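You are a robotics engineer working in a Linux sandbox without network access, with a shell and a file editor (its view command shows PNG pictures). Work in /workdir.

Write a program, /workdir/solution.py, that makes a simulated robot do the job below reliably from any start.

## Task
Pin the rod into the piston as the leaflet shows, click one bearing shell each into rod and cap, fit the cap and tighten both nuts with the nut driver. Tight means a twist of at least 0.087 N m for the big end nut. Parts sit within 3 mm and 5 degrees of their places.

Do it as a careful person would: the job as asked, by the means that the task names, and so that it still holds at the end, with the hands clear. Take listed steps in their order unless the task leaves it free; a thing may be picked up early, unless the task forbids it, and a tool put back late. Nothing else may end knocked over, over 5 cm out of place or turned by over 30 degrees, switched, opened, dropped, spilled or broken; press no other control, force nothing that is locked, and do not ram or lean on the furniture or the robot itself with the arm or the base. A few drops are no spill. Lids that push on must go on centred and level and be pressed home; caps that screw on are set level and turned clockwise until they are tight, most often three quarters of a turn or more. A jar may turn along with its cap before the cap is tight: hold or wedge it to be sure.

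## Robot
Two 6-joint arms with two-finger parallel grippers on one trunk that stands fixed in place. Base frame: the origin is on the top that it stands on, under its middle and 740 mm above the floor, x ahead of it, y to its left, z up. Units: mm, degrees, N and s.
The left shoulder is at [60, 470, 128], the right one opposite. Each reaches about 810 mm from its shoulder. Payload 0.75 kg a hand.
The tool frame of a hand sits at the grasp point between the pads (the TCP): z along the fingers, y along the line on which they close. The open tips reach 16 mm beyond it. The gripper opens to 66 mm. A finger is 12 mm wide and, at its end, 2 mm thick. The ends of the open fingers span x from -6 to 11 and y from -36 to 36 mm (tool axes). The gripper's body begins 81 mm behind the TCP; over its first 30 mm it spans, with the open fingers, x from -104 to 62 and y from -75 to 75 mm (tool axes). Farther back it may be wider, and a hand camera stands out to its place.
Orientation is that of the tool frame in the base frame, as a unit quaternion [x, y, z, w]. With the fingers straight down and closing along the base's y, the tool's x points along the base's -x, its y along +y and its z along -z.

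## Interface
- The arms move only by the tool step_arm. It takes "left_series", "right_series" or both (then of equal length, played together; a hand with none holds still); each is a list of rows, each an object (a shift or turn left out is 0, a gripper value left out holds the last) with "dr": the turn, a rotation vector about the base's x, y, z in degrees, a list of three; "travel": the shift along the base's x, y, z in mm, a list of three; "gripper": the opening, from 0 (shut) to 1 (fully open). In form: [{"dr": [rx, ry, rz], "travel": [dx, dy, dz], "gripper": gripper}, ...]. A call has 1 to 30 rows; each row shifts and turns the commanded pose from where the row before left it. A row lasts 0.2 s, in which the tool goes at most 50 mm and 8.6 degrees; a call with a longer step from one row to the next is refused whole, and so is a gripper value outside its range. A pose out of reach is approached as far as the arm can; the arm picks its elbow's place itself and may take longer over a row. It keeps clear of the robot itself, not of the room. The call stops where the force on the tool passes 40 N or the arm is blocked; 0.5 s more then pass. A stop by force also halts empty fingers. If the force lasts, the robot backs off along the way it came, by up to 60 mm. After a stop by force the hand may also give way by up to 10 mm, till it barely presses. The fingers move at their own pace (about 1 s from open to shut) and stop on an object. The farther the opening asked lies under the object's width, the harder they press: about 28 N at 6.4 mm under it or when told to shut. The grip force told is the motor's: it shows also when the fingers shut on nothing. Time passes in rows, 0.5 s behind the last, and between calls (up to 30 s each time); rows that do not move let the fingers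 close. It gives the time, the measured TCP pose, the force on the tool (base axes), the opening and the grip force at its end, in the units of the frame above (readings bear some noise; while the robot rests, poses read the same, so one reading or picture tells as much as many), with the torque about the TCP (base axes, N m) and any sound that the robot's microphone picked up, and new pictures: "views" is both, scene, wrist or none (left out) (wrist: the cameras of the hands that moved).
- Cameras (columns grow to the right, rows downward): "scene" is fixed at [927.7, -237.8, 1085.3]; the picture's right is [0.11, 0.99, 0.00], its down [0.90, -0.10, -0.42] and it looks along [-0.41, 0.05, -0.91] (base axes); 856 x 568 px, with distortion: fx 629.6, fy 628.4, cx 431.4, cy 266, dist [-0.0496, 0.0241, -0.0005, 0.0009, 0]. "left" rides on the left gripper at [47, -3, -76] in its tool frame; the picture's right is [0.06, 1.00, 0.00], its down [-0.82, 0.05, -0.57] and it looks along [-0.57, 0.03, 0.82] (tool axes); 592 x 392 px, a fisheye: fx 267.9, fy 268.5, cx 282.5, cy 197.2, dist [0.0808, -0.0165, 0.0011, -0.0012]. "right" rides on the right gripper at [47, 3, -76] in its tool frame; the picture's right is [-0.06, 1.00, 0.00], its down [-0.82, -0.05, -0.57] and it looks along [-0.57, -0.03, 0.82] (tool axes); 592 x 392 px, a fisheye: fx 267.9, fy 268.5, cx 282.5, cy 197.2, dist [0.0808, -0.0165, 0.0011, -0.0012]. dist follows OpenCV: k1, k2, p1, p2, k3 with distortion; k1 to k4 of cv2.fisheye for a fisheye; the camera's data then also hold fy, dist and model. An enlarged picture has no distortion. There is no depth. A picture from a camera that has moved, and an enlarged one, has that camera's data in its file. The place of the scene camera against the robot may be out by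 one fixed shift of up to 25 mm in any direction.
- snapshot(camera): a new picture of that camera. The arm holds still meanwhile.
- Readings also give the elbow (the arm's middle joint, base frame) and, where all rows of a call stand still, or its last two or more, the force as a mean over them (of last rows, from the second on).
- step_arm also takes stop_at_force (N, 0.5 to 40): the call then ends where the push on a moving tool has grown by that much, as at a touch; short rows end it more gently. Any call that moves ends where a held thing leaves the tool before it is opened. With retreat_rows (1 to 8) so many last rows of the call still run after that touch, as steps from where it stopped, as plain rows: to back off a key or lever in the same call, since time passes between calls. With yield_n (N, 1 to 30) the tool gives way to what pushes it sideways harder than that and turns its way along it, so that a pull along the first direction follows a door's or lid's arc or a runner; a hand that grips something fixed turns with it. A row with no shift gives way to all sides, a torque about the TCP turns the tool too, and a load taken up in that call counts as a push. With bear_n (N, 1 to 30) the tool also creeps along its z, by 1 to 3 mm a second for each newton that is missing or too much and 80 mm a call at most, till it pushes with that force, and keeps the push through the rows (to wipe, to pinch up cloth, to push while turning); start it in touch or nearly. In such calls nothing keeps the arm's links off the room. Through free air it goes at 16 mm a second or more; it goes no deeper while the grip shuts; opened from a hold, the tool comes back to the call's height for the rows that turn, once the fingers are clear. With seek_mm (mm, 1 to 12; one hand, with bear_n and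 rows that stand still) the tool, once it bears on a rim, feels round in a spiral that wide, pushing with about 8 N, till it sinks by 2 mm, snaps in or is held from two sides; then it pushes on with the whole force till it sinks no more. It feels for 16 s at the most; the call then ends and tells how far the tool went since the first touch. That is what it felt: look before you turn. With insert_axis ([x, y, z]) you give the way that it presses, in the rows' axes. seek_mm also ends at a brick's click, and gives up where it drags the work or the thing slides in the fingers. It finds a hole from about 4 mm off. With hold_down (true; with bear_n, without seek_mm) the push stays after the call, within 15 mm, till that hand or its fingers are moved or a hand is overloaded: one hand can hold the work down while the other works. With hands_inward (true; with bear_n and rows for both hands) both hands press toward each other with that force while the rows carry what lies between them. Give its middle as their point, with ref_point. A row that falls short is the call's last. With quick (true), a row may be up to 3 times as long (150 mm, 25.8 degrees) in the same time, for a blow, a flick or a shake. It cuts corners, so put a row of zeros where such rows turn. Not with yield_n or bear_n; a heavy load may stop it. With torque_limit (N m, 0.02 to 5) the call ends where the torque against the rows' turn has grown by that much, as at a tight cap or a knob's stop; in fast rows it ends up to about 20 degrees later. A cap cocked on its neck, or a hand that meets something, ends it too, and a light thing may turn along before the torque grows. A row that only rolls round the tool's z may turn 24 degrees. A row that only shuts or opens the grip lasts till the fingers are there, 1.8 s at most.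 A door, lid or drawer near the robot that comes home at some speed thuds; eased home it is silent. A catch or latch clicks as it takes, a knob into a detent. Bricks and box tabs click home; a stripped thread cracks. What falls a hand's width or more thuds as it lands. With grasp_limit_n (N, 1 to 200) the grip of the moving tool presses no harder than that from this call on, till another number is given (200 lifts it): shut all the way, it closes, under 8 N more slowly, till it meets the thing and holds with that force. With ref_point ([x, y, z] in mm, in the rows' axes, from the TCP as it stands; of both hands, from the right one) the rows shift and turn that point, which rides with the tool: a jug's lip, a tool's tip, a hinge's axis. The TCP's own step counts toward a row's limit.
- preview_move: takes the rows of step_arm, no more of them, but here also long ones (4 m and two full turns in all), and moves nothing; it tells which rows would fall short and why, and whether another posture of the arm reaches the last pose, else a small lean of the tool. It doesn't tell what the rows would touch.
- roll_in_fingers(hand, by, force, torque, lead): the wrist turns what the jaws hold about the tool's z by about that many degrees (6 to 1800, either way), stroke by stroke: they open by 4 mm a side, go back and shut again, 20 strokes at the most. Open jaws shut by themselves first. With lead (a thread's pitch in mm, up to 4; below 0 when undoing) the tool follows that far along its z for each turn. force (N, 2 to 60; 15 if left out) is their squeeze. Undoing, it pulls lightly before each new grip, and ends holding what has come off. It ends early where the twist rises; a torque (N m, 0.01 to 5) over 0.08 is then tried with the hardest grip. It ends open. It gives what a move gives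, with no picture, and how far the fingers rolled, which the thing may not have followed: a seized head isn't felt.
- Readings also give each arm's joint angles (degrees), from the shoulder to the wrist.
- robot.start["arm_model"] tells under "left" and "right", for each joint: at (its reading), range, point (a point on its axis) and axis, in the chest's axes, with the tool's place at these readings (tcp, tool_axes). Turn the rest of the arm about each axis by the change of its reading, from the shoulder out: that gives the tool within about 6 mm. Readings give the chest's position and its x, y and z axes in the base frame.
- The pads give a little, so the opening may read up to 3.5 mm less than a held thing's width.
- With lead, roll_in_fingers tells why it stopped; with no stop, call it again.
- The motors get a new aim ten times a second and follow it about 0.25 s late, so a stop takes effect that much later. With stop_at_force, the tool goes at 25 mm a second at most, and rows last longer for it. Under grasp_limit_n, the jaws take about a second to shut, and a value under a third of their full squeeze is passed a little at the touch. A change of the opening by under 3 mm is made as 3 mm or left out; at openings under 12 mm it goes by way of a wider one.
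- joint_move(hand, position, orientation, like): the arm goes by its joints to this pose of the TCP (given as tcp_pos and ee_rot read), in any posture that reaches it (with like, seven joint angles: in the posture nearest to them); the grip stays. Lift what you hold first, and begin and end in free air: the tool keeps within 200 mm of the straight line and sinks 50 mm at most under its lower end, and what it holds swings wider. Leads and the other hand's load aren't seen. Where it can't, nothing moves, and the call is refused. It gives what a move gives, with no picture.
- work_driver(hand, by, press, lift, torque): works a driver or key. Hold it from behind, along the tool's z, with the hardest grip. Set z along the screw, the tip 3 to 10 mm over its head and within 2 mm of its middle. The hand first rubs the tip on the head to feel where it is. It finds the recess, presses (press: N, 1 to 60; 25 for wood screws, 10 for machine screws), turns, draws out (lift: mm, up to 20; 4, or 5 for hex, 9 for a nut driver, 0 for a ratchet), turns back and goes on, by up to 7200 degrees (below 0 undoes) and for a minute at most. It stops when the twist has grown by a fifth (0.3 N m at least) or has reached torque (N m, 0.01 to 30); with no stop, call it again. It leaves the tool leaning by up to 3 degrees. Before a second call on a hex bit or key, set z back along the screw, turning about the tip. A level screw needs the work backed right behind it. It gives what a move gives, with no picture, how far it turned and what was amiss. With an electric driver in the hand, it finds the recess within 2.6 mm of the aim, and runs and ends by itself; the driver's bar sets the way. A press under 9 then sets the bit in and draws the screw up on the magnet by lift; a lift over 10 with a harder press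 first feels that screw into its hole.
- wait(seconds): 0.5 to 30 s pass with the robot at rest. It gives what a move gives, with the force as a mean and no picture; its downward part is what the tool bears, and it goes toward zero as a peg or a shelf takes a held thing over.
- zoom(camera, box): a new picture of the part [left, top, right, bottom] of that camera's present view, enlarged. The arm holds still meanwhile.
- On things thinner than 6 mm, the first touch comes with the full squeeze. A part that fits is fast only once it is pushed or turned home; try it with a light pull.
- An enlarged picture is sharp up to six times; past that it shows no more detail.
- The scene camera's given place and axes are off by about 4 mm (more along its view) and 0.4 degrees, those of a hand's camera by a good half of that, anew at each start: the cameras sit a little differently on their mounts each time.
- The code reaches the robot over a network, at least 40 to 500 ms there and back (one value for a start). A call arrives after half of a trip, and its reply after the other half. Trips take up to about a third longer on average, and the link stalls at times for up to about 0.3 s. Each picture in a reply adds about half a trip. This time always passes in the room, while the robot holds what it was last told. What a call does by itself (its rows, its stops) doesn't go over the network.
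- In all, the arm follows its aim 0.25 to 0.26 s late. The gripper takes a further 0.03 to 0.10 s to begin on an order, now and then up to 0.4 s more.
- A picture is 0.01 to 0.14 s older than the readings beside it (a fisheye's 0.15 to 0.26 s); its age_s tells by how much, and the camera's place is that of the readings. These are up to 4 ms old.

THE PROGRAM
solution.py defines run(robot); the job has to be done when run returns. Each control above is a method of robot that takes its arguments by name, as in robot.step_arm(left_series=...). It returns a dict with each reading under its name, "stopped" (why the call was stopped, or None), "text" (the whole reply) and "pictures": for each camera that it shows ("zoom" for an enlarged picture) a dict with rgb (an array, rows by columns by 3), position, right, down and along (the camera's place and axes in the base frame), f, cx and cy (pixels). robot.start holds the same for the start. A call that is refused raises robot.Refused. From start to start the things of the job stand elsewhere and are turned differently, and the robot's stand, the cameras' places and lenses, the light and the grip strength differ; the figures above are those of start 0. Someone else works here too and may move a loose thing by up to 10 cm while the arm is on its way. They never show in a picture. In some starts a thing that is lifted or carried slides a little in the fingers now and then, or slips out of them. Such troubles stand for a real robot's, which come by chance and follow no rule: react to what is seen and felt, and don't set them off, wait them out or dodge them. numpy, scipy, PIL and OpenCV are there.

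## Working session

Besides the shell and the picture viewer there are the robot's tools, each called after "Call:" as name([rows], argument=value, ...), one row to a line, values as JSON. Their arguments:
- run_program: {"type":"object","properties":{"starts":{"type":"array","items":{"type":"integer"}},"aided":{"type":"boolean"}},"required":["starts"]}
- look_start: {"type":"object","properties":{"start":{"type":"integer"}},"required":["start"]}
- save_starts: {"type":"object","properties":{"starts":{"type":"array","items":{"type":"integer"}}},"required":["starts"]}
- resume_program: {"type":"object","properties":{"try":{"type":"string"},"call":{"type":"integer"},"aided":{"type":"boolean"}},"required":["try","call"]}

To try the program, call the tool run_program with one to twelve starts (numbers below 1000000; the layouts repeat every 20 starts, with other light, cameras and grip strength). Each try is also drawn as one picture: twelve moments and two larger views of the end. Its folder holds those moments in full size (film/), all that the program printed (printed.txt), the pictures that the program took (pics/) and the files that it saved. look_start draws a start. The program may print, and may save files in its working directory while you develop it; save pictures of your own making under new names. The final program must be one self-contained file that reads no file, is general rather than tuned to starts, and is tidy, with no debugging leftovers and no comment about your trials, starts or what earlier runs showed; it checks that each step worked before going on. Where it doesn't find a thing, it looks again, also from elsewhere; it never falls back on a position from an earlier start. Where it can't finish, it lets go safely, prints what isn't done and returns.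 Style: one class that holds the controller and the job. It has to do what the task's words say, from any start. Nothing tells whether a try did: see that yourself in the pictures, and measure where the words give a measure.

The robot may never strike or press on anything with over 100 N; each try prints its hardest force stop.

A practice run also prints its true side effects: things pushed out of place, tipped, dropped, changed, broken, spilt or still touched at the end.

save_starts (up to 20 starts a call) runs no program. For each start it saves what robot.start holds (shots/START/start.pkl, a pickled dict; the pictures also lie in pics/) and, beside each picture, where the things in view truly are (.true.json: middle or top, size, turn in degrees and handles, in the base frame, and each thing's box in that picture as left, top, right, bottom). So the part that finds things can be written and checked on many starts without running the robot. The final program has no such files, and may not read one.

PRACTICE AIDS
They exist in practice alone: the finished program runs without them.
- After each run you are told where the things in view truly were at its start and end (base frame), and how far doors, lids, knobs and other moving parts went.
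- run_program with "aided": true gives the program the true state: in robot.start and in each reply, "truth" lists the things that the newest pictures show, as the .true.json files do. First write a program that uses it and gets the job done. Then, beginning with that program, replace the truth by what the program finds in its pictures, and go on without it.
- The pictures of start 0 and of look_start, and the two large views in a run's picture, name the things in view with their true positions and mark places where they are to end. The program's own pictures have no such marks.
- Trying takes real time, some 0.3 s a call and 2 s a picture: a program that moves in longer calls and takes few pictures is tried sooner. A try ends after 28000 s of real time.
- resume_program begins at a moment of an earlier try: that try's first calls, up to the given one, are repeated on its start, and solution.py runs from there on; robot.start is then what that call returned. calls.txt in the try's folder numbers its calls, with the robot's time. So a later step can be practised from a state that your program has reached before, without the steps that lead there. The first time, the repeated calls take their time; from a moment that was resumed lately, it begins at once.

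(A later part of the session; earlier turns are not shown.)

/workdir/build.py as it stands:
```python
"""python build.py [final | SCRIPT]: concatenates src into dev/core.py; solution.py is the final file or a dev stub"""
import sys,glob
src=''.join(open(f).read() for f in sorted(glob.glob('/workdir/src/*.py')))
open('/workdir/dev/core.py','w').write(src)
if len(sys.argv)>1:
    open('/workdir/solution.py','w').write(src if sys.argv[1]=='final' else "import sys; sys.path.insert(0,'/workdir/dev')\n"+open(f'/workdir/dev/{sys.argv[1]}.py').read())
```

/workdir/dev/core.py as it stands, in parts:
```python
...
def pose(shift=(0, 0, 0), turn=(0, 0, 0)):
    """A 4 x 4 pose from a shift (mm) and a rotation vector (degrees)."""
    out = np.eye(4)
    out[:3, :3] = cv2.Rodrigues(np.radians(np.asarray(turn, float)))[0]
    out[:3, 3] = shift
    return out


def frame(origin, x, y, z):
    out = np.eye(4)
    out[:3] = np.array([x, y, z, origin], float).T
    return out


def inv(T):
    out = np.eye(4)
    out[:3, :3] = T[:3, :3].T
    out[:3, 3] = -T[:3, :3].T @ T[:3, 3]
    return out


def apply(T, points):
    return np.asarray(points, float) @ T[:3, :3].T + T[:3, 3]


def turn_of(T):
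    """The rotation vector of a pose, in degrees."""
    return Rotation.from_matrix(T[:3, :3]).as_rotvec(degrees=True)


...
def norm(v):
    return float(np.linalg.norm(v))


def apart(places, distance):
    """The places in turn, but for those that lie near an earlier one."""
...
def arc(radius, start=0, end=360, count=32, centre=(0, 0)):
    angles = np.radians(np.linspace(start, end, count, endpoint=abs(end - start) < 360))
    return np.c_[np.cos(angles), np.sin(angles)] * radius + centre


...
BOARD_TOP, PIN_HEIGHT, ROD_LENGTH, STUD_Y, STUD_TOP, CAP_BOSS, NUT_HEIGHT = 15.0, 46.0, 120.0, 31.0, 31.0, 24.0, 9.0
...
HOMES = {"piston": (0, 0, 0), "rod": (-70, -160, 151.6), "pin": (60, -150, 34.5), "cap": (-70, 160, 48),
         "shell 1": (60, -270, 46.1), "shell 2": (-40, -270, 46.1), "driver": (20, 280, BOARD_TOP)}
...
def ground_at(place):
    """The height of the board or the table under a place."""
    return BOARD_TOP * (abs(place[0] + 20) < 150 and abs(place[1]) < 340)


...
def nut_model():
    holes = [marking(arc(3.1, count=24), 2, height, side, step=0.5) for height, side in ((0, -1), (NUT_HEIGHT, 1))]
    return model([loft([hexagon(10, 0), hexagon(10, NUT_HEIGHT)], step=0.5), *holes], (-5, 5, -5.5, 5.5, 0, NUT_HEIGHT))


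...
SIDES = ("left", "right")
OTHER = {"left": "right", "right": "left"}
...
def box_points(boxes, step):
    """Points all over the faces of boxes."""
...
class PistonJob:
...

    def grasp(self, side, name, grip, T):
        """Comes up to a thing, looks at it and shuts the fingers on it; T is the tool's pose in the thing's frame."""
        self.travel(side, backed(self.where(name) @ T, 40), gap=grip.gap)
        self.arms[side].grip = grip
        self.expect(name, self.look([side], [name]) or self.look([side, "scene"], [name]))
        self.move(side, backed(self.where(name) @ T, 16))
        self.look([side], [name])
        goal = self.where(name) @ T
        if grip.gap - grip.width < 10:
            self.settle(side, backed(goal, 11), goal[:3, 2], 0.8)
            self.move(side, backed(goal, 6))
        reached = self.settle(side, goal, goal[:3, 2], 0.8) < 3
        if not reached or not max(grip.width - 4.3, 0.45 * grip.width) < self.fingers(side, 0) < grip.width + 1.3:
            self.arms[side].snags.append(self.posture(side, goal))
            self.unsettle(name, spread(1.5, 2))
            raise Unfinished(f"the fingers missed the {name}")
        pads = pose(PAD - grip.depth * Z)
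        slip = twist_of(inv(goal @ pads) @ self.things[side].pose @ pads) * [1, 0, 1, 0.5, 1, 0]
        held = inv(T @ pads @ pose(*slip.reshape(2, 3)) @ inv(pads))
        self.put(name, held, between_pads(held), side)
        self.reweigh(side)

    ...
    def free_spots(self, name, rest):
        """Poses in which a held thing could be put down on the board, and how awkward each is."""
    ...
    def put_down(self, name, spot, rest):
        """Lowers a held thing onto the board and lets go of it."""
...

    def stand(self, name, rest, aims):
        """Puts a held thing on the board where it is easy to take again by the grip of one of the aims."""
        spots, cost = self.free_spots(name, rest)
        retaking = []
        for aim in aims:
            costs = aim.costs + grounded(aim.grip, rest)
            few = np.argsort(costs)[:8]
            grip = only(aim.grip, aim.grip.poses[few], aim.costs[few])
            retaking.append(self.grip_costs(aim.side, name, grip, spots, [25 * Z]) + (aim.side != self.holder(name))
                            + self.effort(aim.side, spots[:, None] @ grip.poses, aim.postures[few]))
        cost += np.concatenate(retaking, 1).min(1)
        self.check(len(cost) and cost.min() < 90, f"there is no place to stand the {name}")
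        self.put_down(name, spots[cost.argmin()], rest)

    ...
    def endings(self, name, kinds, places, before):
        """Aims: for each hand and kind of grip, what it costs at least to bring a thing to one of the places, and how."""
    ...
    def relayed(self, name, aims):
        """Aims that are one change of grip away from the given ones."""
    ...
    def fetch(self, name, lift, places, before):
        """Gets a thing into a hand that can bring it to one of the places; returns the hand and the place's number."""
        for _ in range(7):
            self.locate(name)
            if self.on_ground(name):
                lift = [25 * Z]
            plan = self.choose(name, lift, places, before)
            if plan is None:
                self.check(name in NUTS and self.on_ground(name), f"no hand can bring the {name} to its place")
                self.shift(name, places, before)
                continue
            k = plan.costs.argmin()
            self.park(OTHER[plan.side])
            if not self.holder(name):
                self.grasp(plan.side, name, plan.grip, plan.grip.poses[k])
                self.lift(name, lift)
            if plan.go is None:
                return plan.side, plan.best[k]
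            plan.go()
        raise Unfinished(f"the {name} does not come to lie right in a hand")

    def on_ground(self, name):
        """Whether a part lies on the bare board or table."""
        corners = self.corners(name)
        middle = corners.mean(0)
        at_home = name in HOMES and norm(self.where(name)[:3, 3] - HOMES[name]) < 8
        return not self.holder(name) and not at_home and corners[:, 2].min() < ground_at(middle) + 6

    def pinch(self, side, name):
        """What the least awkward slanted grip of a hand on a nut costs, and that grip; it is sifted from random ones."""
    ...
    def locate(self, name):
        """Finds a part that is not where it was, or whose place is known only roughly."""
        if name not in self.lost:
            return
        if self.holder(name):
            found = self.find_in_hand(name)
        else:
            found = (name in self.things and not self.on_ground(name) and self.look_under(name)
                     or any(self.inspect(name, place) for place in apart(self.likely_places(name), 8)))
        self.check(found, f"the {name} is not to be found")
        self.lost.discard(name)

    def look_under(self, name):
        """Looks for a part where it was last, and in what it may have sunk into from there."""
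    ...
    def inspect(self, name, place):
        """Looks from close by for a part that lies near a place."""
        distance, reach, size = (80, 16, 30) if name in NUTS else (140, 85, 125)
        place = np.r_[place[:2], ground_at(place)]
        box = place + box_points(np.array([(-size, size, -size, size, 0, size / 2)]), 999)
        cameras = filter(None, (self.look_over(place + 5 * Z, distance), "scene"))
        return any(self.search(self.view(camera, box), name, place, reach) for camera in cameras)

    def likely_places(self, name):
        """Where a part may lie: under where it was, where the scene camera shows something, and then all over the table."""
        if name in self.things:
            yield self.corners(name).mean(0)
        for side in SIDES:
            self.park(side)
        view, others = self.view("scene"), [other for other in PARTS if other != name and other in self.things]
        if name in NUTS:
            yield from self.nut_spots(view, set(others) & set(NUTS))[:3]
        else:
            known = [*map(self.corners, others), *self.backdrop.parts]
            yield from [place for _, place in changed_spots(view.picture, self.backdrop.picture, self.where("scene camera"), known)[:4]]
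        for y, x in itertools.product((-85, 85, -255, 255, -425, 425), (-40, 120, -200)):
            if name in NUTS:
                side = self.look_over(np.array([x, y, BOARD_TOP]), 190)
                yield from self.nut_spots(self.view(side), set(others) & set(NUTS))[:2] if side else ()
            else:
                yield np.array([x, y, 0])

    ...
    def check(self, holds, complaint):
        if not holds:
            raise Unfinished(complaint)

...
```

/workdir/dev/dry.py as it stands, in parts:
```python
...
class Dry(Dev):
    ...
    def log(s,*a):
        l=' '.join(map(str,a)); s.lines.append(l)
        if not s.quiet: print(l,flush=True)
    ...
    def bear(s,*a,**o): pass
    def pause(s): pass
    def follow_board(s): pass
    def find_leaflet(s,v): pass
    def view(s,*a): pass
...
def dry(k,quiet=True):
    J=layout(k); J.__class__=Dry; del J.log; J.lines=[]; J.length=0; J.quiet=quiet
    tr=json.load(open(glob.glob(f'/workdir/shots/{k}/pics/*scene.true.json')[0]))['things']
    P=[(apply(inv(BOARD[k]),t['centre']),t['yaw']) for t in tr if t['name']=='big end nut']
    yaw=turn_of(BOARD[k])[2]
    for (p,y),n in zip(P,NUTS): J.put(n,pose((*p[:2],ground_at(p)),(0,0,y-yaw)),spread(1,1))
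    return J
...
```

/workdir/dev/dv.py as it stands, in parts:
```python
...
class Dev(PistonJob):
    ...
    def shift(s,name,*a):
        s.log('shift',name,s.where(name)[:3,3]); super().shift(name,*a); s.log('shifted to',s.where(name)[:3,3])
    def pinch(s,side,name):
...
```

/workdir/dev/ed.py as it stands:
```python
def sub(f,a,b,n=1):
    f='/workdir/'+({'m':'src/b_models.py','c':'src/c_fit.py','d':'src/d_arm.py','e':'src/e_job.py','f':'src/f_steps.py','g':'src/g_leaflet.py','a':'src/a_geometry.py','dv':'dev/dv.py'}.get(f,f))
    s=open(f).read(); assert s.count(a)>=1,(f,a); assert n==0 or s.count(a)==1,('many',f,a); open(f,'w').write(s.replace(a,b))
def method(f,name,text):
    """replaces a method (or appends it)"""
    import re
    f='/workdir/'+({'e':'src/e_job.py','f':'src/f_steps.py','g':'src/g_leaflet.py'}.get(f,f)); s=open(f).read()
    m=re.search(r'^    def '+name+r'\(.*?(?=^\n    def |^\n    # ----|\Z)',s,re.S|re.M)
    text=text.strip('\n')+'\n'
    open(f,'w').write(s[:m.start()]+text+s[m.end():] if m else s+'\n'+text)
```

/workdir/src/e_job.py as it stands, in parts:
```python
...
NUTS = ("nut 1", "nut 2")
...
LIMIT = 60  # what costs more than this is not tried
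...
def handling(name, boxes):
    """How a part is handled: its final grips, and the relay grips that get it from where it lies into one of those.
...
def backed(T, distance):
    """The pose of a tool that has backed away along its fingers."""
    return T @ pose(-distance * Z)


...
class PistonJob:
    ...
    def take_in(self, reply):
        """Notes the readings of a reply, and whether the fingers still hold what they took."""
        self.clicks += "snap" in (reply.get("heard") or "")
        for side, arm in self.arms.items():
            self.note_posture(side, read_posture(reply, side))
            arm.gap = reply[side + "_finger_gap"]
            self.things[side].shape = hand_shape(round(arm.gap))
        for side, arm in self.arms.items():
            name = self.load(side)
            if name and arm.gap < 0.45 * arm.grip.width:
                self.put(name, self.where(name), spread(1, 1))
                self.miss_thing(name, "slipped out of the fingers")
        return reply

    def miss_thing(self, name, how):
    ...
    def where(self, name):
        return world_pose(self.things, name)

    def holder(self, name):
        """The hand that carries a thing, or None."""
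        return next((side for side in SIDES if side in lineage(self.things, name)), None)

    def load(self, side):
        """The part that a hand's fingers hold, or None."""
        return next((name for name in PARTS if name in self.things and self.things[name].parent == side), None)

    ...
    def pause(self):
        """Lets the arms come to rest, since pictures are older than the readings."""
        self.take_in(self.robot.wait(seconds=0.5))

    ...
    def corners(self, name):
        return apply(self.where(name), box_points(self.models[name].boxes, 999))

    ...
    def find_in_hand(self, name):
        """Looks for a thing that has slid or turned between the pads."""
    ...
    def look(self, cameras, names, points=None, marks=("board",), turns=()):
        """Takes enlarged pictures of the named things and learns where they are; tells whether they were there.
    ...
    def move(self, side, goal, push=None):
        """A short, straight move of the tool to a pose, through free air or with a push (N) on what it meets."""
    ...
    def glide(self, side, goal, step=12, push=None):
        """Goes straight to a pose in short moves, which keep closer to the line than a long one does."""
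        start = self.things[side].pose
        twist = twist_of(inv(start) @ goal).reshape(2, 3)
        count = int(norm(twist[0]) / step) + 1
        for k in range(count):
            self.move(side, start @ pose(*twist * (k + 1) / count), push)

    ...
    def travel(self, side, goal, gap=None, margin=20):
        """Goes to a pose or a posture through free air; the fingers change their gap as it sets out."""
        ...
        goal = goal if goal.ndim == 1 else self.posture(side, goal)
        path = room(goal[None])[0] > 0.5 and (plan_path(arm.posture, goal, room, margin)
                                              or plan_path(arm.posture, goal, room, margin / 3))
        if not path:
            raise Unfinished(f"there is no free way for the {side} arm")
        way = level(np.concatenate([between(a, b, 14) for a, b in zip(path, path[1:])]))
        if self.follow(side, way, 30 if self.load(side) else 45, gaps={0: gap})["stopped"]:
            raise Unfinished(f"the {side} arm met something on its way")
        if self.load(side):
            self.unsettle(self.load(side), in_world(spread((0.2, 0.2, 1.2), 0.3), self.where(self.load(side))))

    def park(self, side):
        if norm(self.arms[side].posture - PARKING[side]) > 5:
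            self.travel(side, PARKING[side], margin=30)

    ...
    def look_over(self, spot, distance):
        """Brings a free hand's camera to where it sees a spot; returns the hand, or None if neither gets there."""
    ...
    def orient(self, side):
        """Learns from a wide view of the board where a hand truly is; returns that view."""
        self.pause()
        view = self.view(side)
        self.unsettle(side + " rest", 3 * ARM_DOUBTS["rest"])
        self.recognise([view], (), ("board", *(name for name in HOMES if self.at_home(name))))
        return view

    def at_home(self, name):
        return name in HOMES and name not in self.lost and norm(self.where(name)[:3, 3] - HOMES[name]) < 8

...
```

```bash
cd /workdir/dev; python - <<'E'
from ed import *
sub('m','arc(3.1, count=24)','arc(3.27, count=24)')
sub('f','''    def grasp(self, side, name, grip, T):
        """Comes up to a thing, looks at it and shuts the fingers on it; T is the tool's pose in the thing's frame."""
        self.travel(side, backed(self.where(name) @ T, 40), gap=grip.gap)
        self.arms[side].grip = grip
''','''    def grasp(self, side, name, grip, T, sink=0):
        """Comes up to a thing, looks at it and shuts the fingers on it, after they have sunk by so much onto the ground.

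        T is the tool's pose in the thing's frame.
        """
        self.travel(side, backed(self.where(name) @ T, 40), gap=grip.gap)
        self.arms[side].grip = grip
        if not self.holder(name):
            self.orient(side)
''')
sub('f','''        if not reached or not max(''','''        if sink:
            self.move(side, pose(-sink * Z) @ goal, 0 * Z)
        if not reached or not max(''')
method('f','shift','''
    def shift(self, name, places, before, limit):
        """Moves a nut from a tight place to an open one, if a slanted grip costs less than the limit; tells whether so."""
        here, middle = self.where(name), self.corners(name).mean(0)
        cost, side, grip = min((self.pinch(side, name) for side in SIDES), key=lambda choice: choice[0])
        if cost < limit:
            self.park(OTHER[side])
            self.grasp(side, name, grip, inv(here) @ grip.poses[0], sink=2.5)
            self.lost.add(name)
            self.glide(side, backed(self.things[side].pose, 30), 8, 0 * Z)
            aims = self.endings(name, itertools.product(SIDES, self.handling[name].finals), places, before)
            self.stand(name, pose(-np.r_[middle[:2], ground_at(middle)]) @ here, aims + self.relayed(name, aims))
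        return cost < limit
''')
sub('f','''            if plan is None:
                self.check(name in NUTS and self.on_ground(name), f"no hand can bring the {name} to its place")
                self.shift(name, places, before)
                continue
''','''            cost = plan.costs.min() if plan else LIMIT + 12
            if name in NUTS and self.on_ground(name) and cost > 26 and self.shift(name, places, before, cost - 12):
                continue
            self.check(plan, f"no hand can bring the {name} to its place")
''')
sub('f','''        self.look([side], [name])
        for height in (7, -1):''','''        if name not in self.lost:
            self.look([side], [name])
        for height in (7, -1):''')
sub('f','''        middle = corners.mean(0)
        at_home = name in HOMES and norm(self.where(name)[:3, 3] - HOMES[name]) < 8
        return not self.holder(name) and not at_home and corners[:, 2].min() < ground_at(middle) + 6''',
'''        return not self.holder(name) and not self.at_home(name) and corners[:, 2].min() < ground_at(corners.mean(0)) + 6''')
sub('e','return name in HOMES and name not in self.lost and norm(','return name in HOMES and norm(')
sub('e','for name in HOMES if self.at_home(name))))','for name in set(HOMES) - self.lost if self.at_home(name))))')
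sub('f','''        if self.holder(name):
            found = self.find_in_hand(name)
        else:
            found = (name in self.things and not self.on_ground(name) and self.look_under(name)
                     or any(self.inspect(name, place) for place in apart(self.likely_places(name), 8)))
        self.check(found, f"the {name} is not to be found")
        self.lost.discard(name)''','''        if self.holder(name) and not self.find_in_hand(name):
            self.lay_aside(name)
        found = (self.holder(name) or name in self.things and not self.on_ground(name) and self.look_under(name)
                 or any(self.inspect(name, place) for place in apart(self.likely_places(name), 8)))
        self.check(found, f"the {name} is not to be found")
        self.lost.discard(name)''')
sub('f','''    def stand(self, name, rest, aims):''','''    def lay_aside(self, name):
        """Puts a held thing on a free spot of the board, turned as it is."""
        rest = pose(turn=turn_of(self.where(name)))
        rest[2, 3] = -apply(rest, box_points(self.models[name].boxes, 999))[:, 2].min()
        spots = self.free_spots(name, rest)[0]
        self.check(len(spots), f"there is no place to lay the {name} down")
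        self.put_down(name, spots[0], rest)

    def stand(self, name, rest, aims):''')
sub('g','''            name = self.load(side)
            if name:
                upright = pose(turn=turn_of(self.where(name)))
                upright[2, 3] = -apply(upright, box_points(self.models[name].boxes, 999))[:, 2].min()
                self.put_down(name, self.free_spots(name, upright)[0][0], upright)
''','''            if self.load(side):
                self.lay_aside(self.load(side))
''')
sub('f','''                side = self.look_over(np.array([x, y, BOARD_TOP]), 190)''','''                side = self.look_over(np.array([x, y, BOARD_TOP + 5]), 190)''')
sub('dv',"super().shift(name,*a); s.log('shifted to',s.where(name)[:3,3])","r=super().shift(name,*a); s.log('shifted',r,s.where(name)[:3,3]); return r")
sub('dev/dry.py',"    def pause(s): pass\n","    def pause(s): pass\n    def orient(s,side): pass\n")
E
grep -n "def holder" -A3 ../src/e_job.py; cd ..; python build.py; cd dev; (python dry.py 1-12 0,1,2,3,4,5,6,7,8,9 > /tmp/a.txt & python dry.py 1-12 10,11,12,13,14,15,16,17,18,19 > /tmp/b.txt; wait); cat /tmp/a.txt /tmp/b.txt | cut -c1-520
```

```text
237:    def holder(self, name):
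238-        """The hand that carries a thing, or None."""
239-        return next((side for side in SIDES if side in lineage(self.things, name)), None)
240-
0 done 17s len 30.7 piston ls 20.9 | piston ld 8.9 | rod rh 13.5 | rod ld 3.6 | pin rh 8.6 | pin ld 1.8 | shell 2 rd 6.0 | shell 1 rh 7.5 | shell 1 ld 0.5 | cap lh 7.5 | cap rd 1.0 | nut 2 ld 4.4 | nut 1 ls 15.0 | nut 1 ld 5.1 | driver ld 3.7 | driver ld 3.9 | driver ld 4.4
1 done 28s len 30.9 piston rs 19.1 | piston rd 9.1 | rod rh 17.1 | rod lh 10.1 | rod rd 5.1 | pin rh 10.4 | pin ld 3.7 | shell 2 rd 6.0 | shell 1 rh 7.5 | shell 1 ld 0.5 | cap lh 7.5 | cap rd 1.2 | nut 2 ld 4.1 | nut 1 ld 5.6 | driver ld 3.9 | driver ld 3.8 | driver ld 4.3
2 done 19s len 28.4 piston rs 19.1 | piston rd 9.1 | rod rh 12.3 | rod ld 2.4 | pin rh 8.6 | pin ld 1.8 | shell 2 rd 6.0 | shell 1 rh 7.5 | shell 1 ld 0.5 | cap lh 7.5 | cap rd 1.0 | nut 1 ls 14.2 | nut 1 ld 4.1 | nut 2 ld 5.4 | driver ld 3.7 | driver ld 3.9 | driver ld 4.4
3 done 32s len 29.0 piston rs 19.1 | piston rd 9.1 | rod rh 19.3 | rod lh 12.3 | rod rd 7.3 | pin rh 10.8 | pin ld 4.0 | shell 2 rd 6.0 | shell 1 rh 7.5 | shell 1 ld 0.5 | cap lh 7.5 | cap rd 1.2 | nut 2 ls 14.2 | nut 2 ld 4.0 | nut 1 ls 15.0 | nut 1 ld 5.0 | driver ld 3.7 | driver ld 3.9 | driver ld 4.4
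4 done 21s len 28.6 piston rs 19.1 | piston rd 9.1 | rod rh 16.3 | rod ld 6.4 | pin rh 8.6 | pin ld 1.8 | shell 2 rd 6.0 | shell 1 rh 7.5 | shell 1 ld 0.5 | cap lh 7.5 | cap rd 1.0 | nut 1 ld 7.8 | nut 2 ls 15.0 | nut 2 ld 5.2 | driver ld 3.7 | driver ld 3.9 | driver ld 4.4
5 done 32s len 31.2 piston ls 19.4 | piston ld 9.5 | rod rh 16.7 | rod lh 9.7 | rod rd 4.3 | pin rh 9.5 | pin ld 3.2 | shell 2 rd 0.9 | shell 1 rh 7.0 | shell 1 ld 0.4 | cap lh 7.0 | cap rd 0.6 | nut 2 ls 14.2 | nut 2 ld 4.3 | nut 1 rs 14.3 | nut 1 rd 4.0 | driver ld 3.9 | driver rd 3.5 | driver ld 4.6
6 done 17s len 27.3 piston ls 20.9 | piston ld 9.2 | rod rh 12.3 | rod ld 2.4 | pin rh 8.6 | pin ld 1.8 | shell 2 rd 6.0 | shell 1 rh 7.5 | shell 1 ld 0.5 | cap lh 7.5 | cap rd 1.0 | nut 1 ld 3.9 | nut 2 ld 9.5 | driver ld 3.7 | driver ld 4.1 | driver ld 4.1
7 done 32s len 31.5 piston rs 19.1 | piston rd 9.1 | rod rh 25.2 | rod lh 18.2 | rod rd 13.2 | pin rh 10.2 | pin ld 3.5 | shell 2 rd 6.0 | shell 1 rh 7.5 | shell 1 ld 0.5 | cap lh 7.5 | cap rd 1.2 | nut 2 ls 14.2 | nut 2 ld 4.0 | nut 1 NONE 0.0 | pinch left 406.3 | pinch right 15.4 | nut 1 rd 5.1 | driver ld 3.7 | driver ld 3.6 | driver ld 4.4
8 done 18s len 29.4 piston rs 19.1 | piston rd 9.1 | rod rh 14.6 | rod ld 4.7 | pin rh 8.6 | pin ld 1.8 | shell 2 rd 6.0 | shell 1 rh 7.5 | shell 1 ld 0.5 | cap lh 7.5 | cap rd 1.0 | nut 1 ls 14.2 | nut 1 ld 4.2 | nut 2 ls 15.0 | nut 2 ld 5.1 | driver ld 3.7 | driver ld 3.9 | driver ld 4.4
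9 done 17s len 29.5 piston ls 19.3 | piston ld 8.0 | rod rh 12.8 | rod ld 3.7 | pin rh 8.5 | pin ld 1.9 | shell 2 rd 4.7 | shell 1 rh 7.4 | shell 1 ld 0.4 | cap lh 7.1 | cap rd 1.3 | nut 2 ld 5.1 | nut 1 rs 14.5 | nut 1 rd 4.3 | driver ld 3.8 | driver rd 3.9 | driver ld 5.4
10 done 30s len 34.2 piston ls 21.8 | piston ld 9.2 | rod rh 14.9 | rod lh 7.9 | rod rd 2.4 | pin rh 9.3 | pin ld 3.3 | shell 2 rd 1.2 | shell 1 rh 7.4 | shell 1 ld 0.3 | cap lh 7.0 | cap rd 0.9 | nut 2 rs 14.3 | nut 2 rd 5.1 | nut 1 rs 14.2 | nut 1 rd 4.4 | driver ld 5.1 | driver rd 3.3 | driver rh 9.3 | driver ld 3.4
11 done 33s len 30.2 piston ls 20.0 | piston ld 9.0 | rod rh 14.6 | rod lh 7.6 | rod rd 1.9 | pin rh 8.7 | pin ld 2.8 | shell 2 rd 0.8 | shell 1 rh 7.0 | shell 1 ld 0.5 | cap lh 7.0 | cap rd 0.8 | nut 2 NONE 0.0 | pinch left 9.0 | pinch right 6738.1 | nut 2 ld 4.7 | nut 1 ls 14.4 | nut 1 rd 4.2 | driver ld 4.0 | driver rd 3.2 | driver ld 5.7
12 done 18s len 29.9 piston ls 20.9 | piston ld 8.9 | rod rh 12.5 | rod ld 2.7 | pin rh 8.6 | pin ld 1.8 | shell 2 rd 6.0 | shell 1 rh 7.5 | shell 1 ld 0.5 | cap lh 7.5 | cap rd 1.0 | nut 1 ld 4.1 | nut 2 rs 15.2 | nut 2 rd 5.4 | driver ld 3.7 | driver ld 3.6 | driver ld 4.4
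13 done 21s len 28.5 piston rs 19.1 | piston rd 9.1 | rod rh 16.7 | rod ld 6.8 | pin rh 8.6 | pin ld 1.8 | shell 2 rd 6.0 | shell 1 rh 7.5 | shell 1 ld 0.5 | cap lh 7.5 | cap rd 1.0 | nut 1 ld 4.1 | nut 2 ls 15.0 | nut 2 ld 5.4 | driver ld 3.7 | driver ld 3.9 | driver ld 4.4
14 done 19s len 29.2 piston rs 19.1 | piston ld 8.6 | rod rh 13.0 | rod ld 3.1 | pin rh 8.6 | pin ld 1.8 | shell 2 rd 6.0 | shell 1 rh 7.5 | shell 1 ld 0.5 | cap lh 7.5 | cap rd 1.0 | nut 1 ld 7.1 | nut 2 ld 11.0 | driver ld 3.7 | driver ld 3.8 | driver ld 4.3
15 done 32s len 31.1 piston ls 19.4 | piston ld 9.5 | rod rh 13.4 | rod ld 2.9 | pin rh 8.4 | pin ld 2.5 | shell 2 rd 0.9 | shell 1 rh 7.0 | shell 1 ld 0.4 | cap lh 7.0 | cap rd 0.6 | nut 1 rs 14.5 | nut 1 ld 4.2 | nut 2 NONE 0.0 | pinch left 34.4 | pinch right 8.6 | nut 2 rd 4.4 | driver ld 3.9 | driver rd 3.5 | driver ld 4.6
16 FAILED 6 29s len 17.3 piston rs 22.5 | piston rs 18.9 | piston rd 7.5 | rod rh 8.1 | rod ld 1.6 | pin rh 47.5 | pin lh 13.9 | pin rd 2.6 | shell 2 rh 8.4 | shell 2 ld 4.6 | shell 1 NONE 0.0 | shell 1 NONE 0.0 | shell 1 NONE 0.0 | shell 1 NONE 0.0 | shell 1 NONE 0.0 | shell 1 NONE 0.0 TROUBLE Unfinished('no hand can bring the shell 1 to its place') check:2103 < fetch:1964 < lay_shell:2243 < fi
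17 done 17s len 29.4 piston rs 19.1 | piston ld 8.6 | rod rh 12.3 | rod ld 2.4 | pin rh 8.6 | pin ld 1.8 | shell 2 rd 6.0 | shell 1 rh 7.5 | shell 1 ld 0.5 | cap lh 7.5 | cap rd 1.0 | nut 2 ld 4.2 | nut 1 ls 15.5 | nut 1 ld 5.1 | driver ld 3.7 | driver ld 3.8 | driver ld 4.3
18 done 18s len 28.9 piston rs 19.1 | piston rd 9.1 | rod rh 11.2 | rod ld 2.4 | pin rh 8.6 | pin ld 1.8 | shell 2 rd 6.0 | shell 1 rh 7.5 | shell 1 ld 0.5 | cap lh 7.5 | cap rd 1.0 | nut 2 ld 4.0 | nut 1 ls 15.1 | nut 1 ld 5.5 | driver ld 3.7 | driver ld 3.8 | driver ld 4.3
19 done 17s len 29.0 piston ls 20.9 | piston ld 8.9 | rod rh 12.3 | rod ld 2.4 | pin rh 8.6 | pin ld 1.8 | shell 2 rd 6.0 | shell 1 rh 7.5 | shell 1 ld 0.5 | cap lh 7.5 | cap rd 1.0 | nut 1 ls 14.4 | nut 1 ld 3.9 | nut 2 ls 15.6 | nut 2 ld 5.0 | driver ld 3.7 | driver ld 3.9 | driver ld 4.4
```

```bash
cd /workdir; ls; ls src dev; wc -l src/*; mkdir -p old/src_060; cp src/* old/src_060/
```

```text
build.py
dev
lay.py
mont.py
old
pics
runs
shots
solution.py
src
start0
dev:
__pycache__
an1.py
an10.py
an11.py
an12.py
an2.py
an3.py
an4.py
an5.py
an6.py
an7.py
an8.py
an9.py
ba.py
ba1.py
ba2.py
cache
calls.py
cams0.pkl
cams1.pkl
cams1b.pkl
core.py
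dial.py
dial2.py
dial3.py
dry.py
dv.py
e3.py
ed.py
err_0.pkl
err_13.pkl
err_5.pkl
fing.pkl
fing.py
fit2.pkl
full.py
geo.py
kin.py
m1.py
m2.py
mv.py
off.py
plot.py
pmodel.py
rec.py
s1.py
st1.py
st2.py
study.py
t1.py
t_arm.py
t_ctl.py
t_ctl2.py
t_ctl3.py
t_ctl4.py
t_ctl5.py
t_err.py
t_err2.py
t_fing.py
t_mount.py
t_noise.py
t_scene.py
t_set.py
t_set2.py
t_set3.py
t_set4.py
t_zoom.py
tm.py
tools.py
tri0.py
tri1.py
tri2.py
x1.py
x2.py
x3.py
x4.py
x5.py
x6.py
x7.py
x8.py
x_body.py
x_collect.py
x_creep.py
x_pinch.py

src:
a_geometry.py
b_models.py
c_fit.py
d_arm.py
e_job.py
f_steps.py
g_leaflet.py
   292 src/a_geometry.py
   210 src/b_models.py
   208 src/c_fit.py
   223 src/d_arm.py
   778 src/e_job.py
   386 src/f_steps.py
   444 src/g_leaflet.py
  2541 total
```

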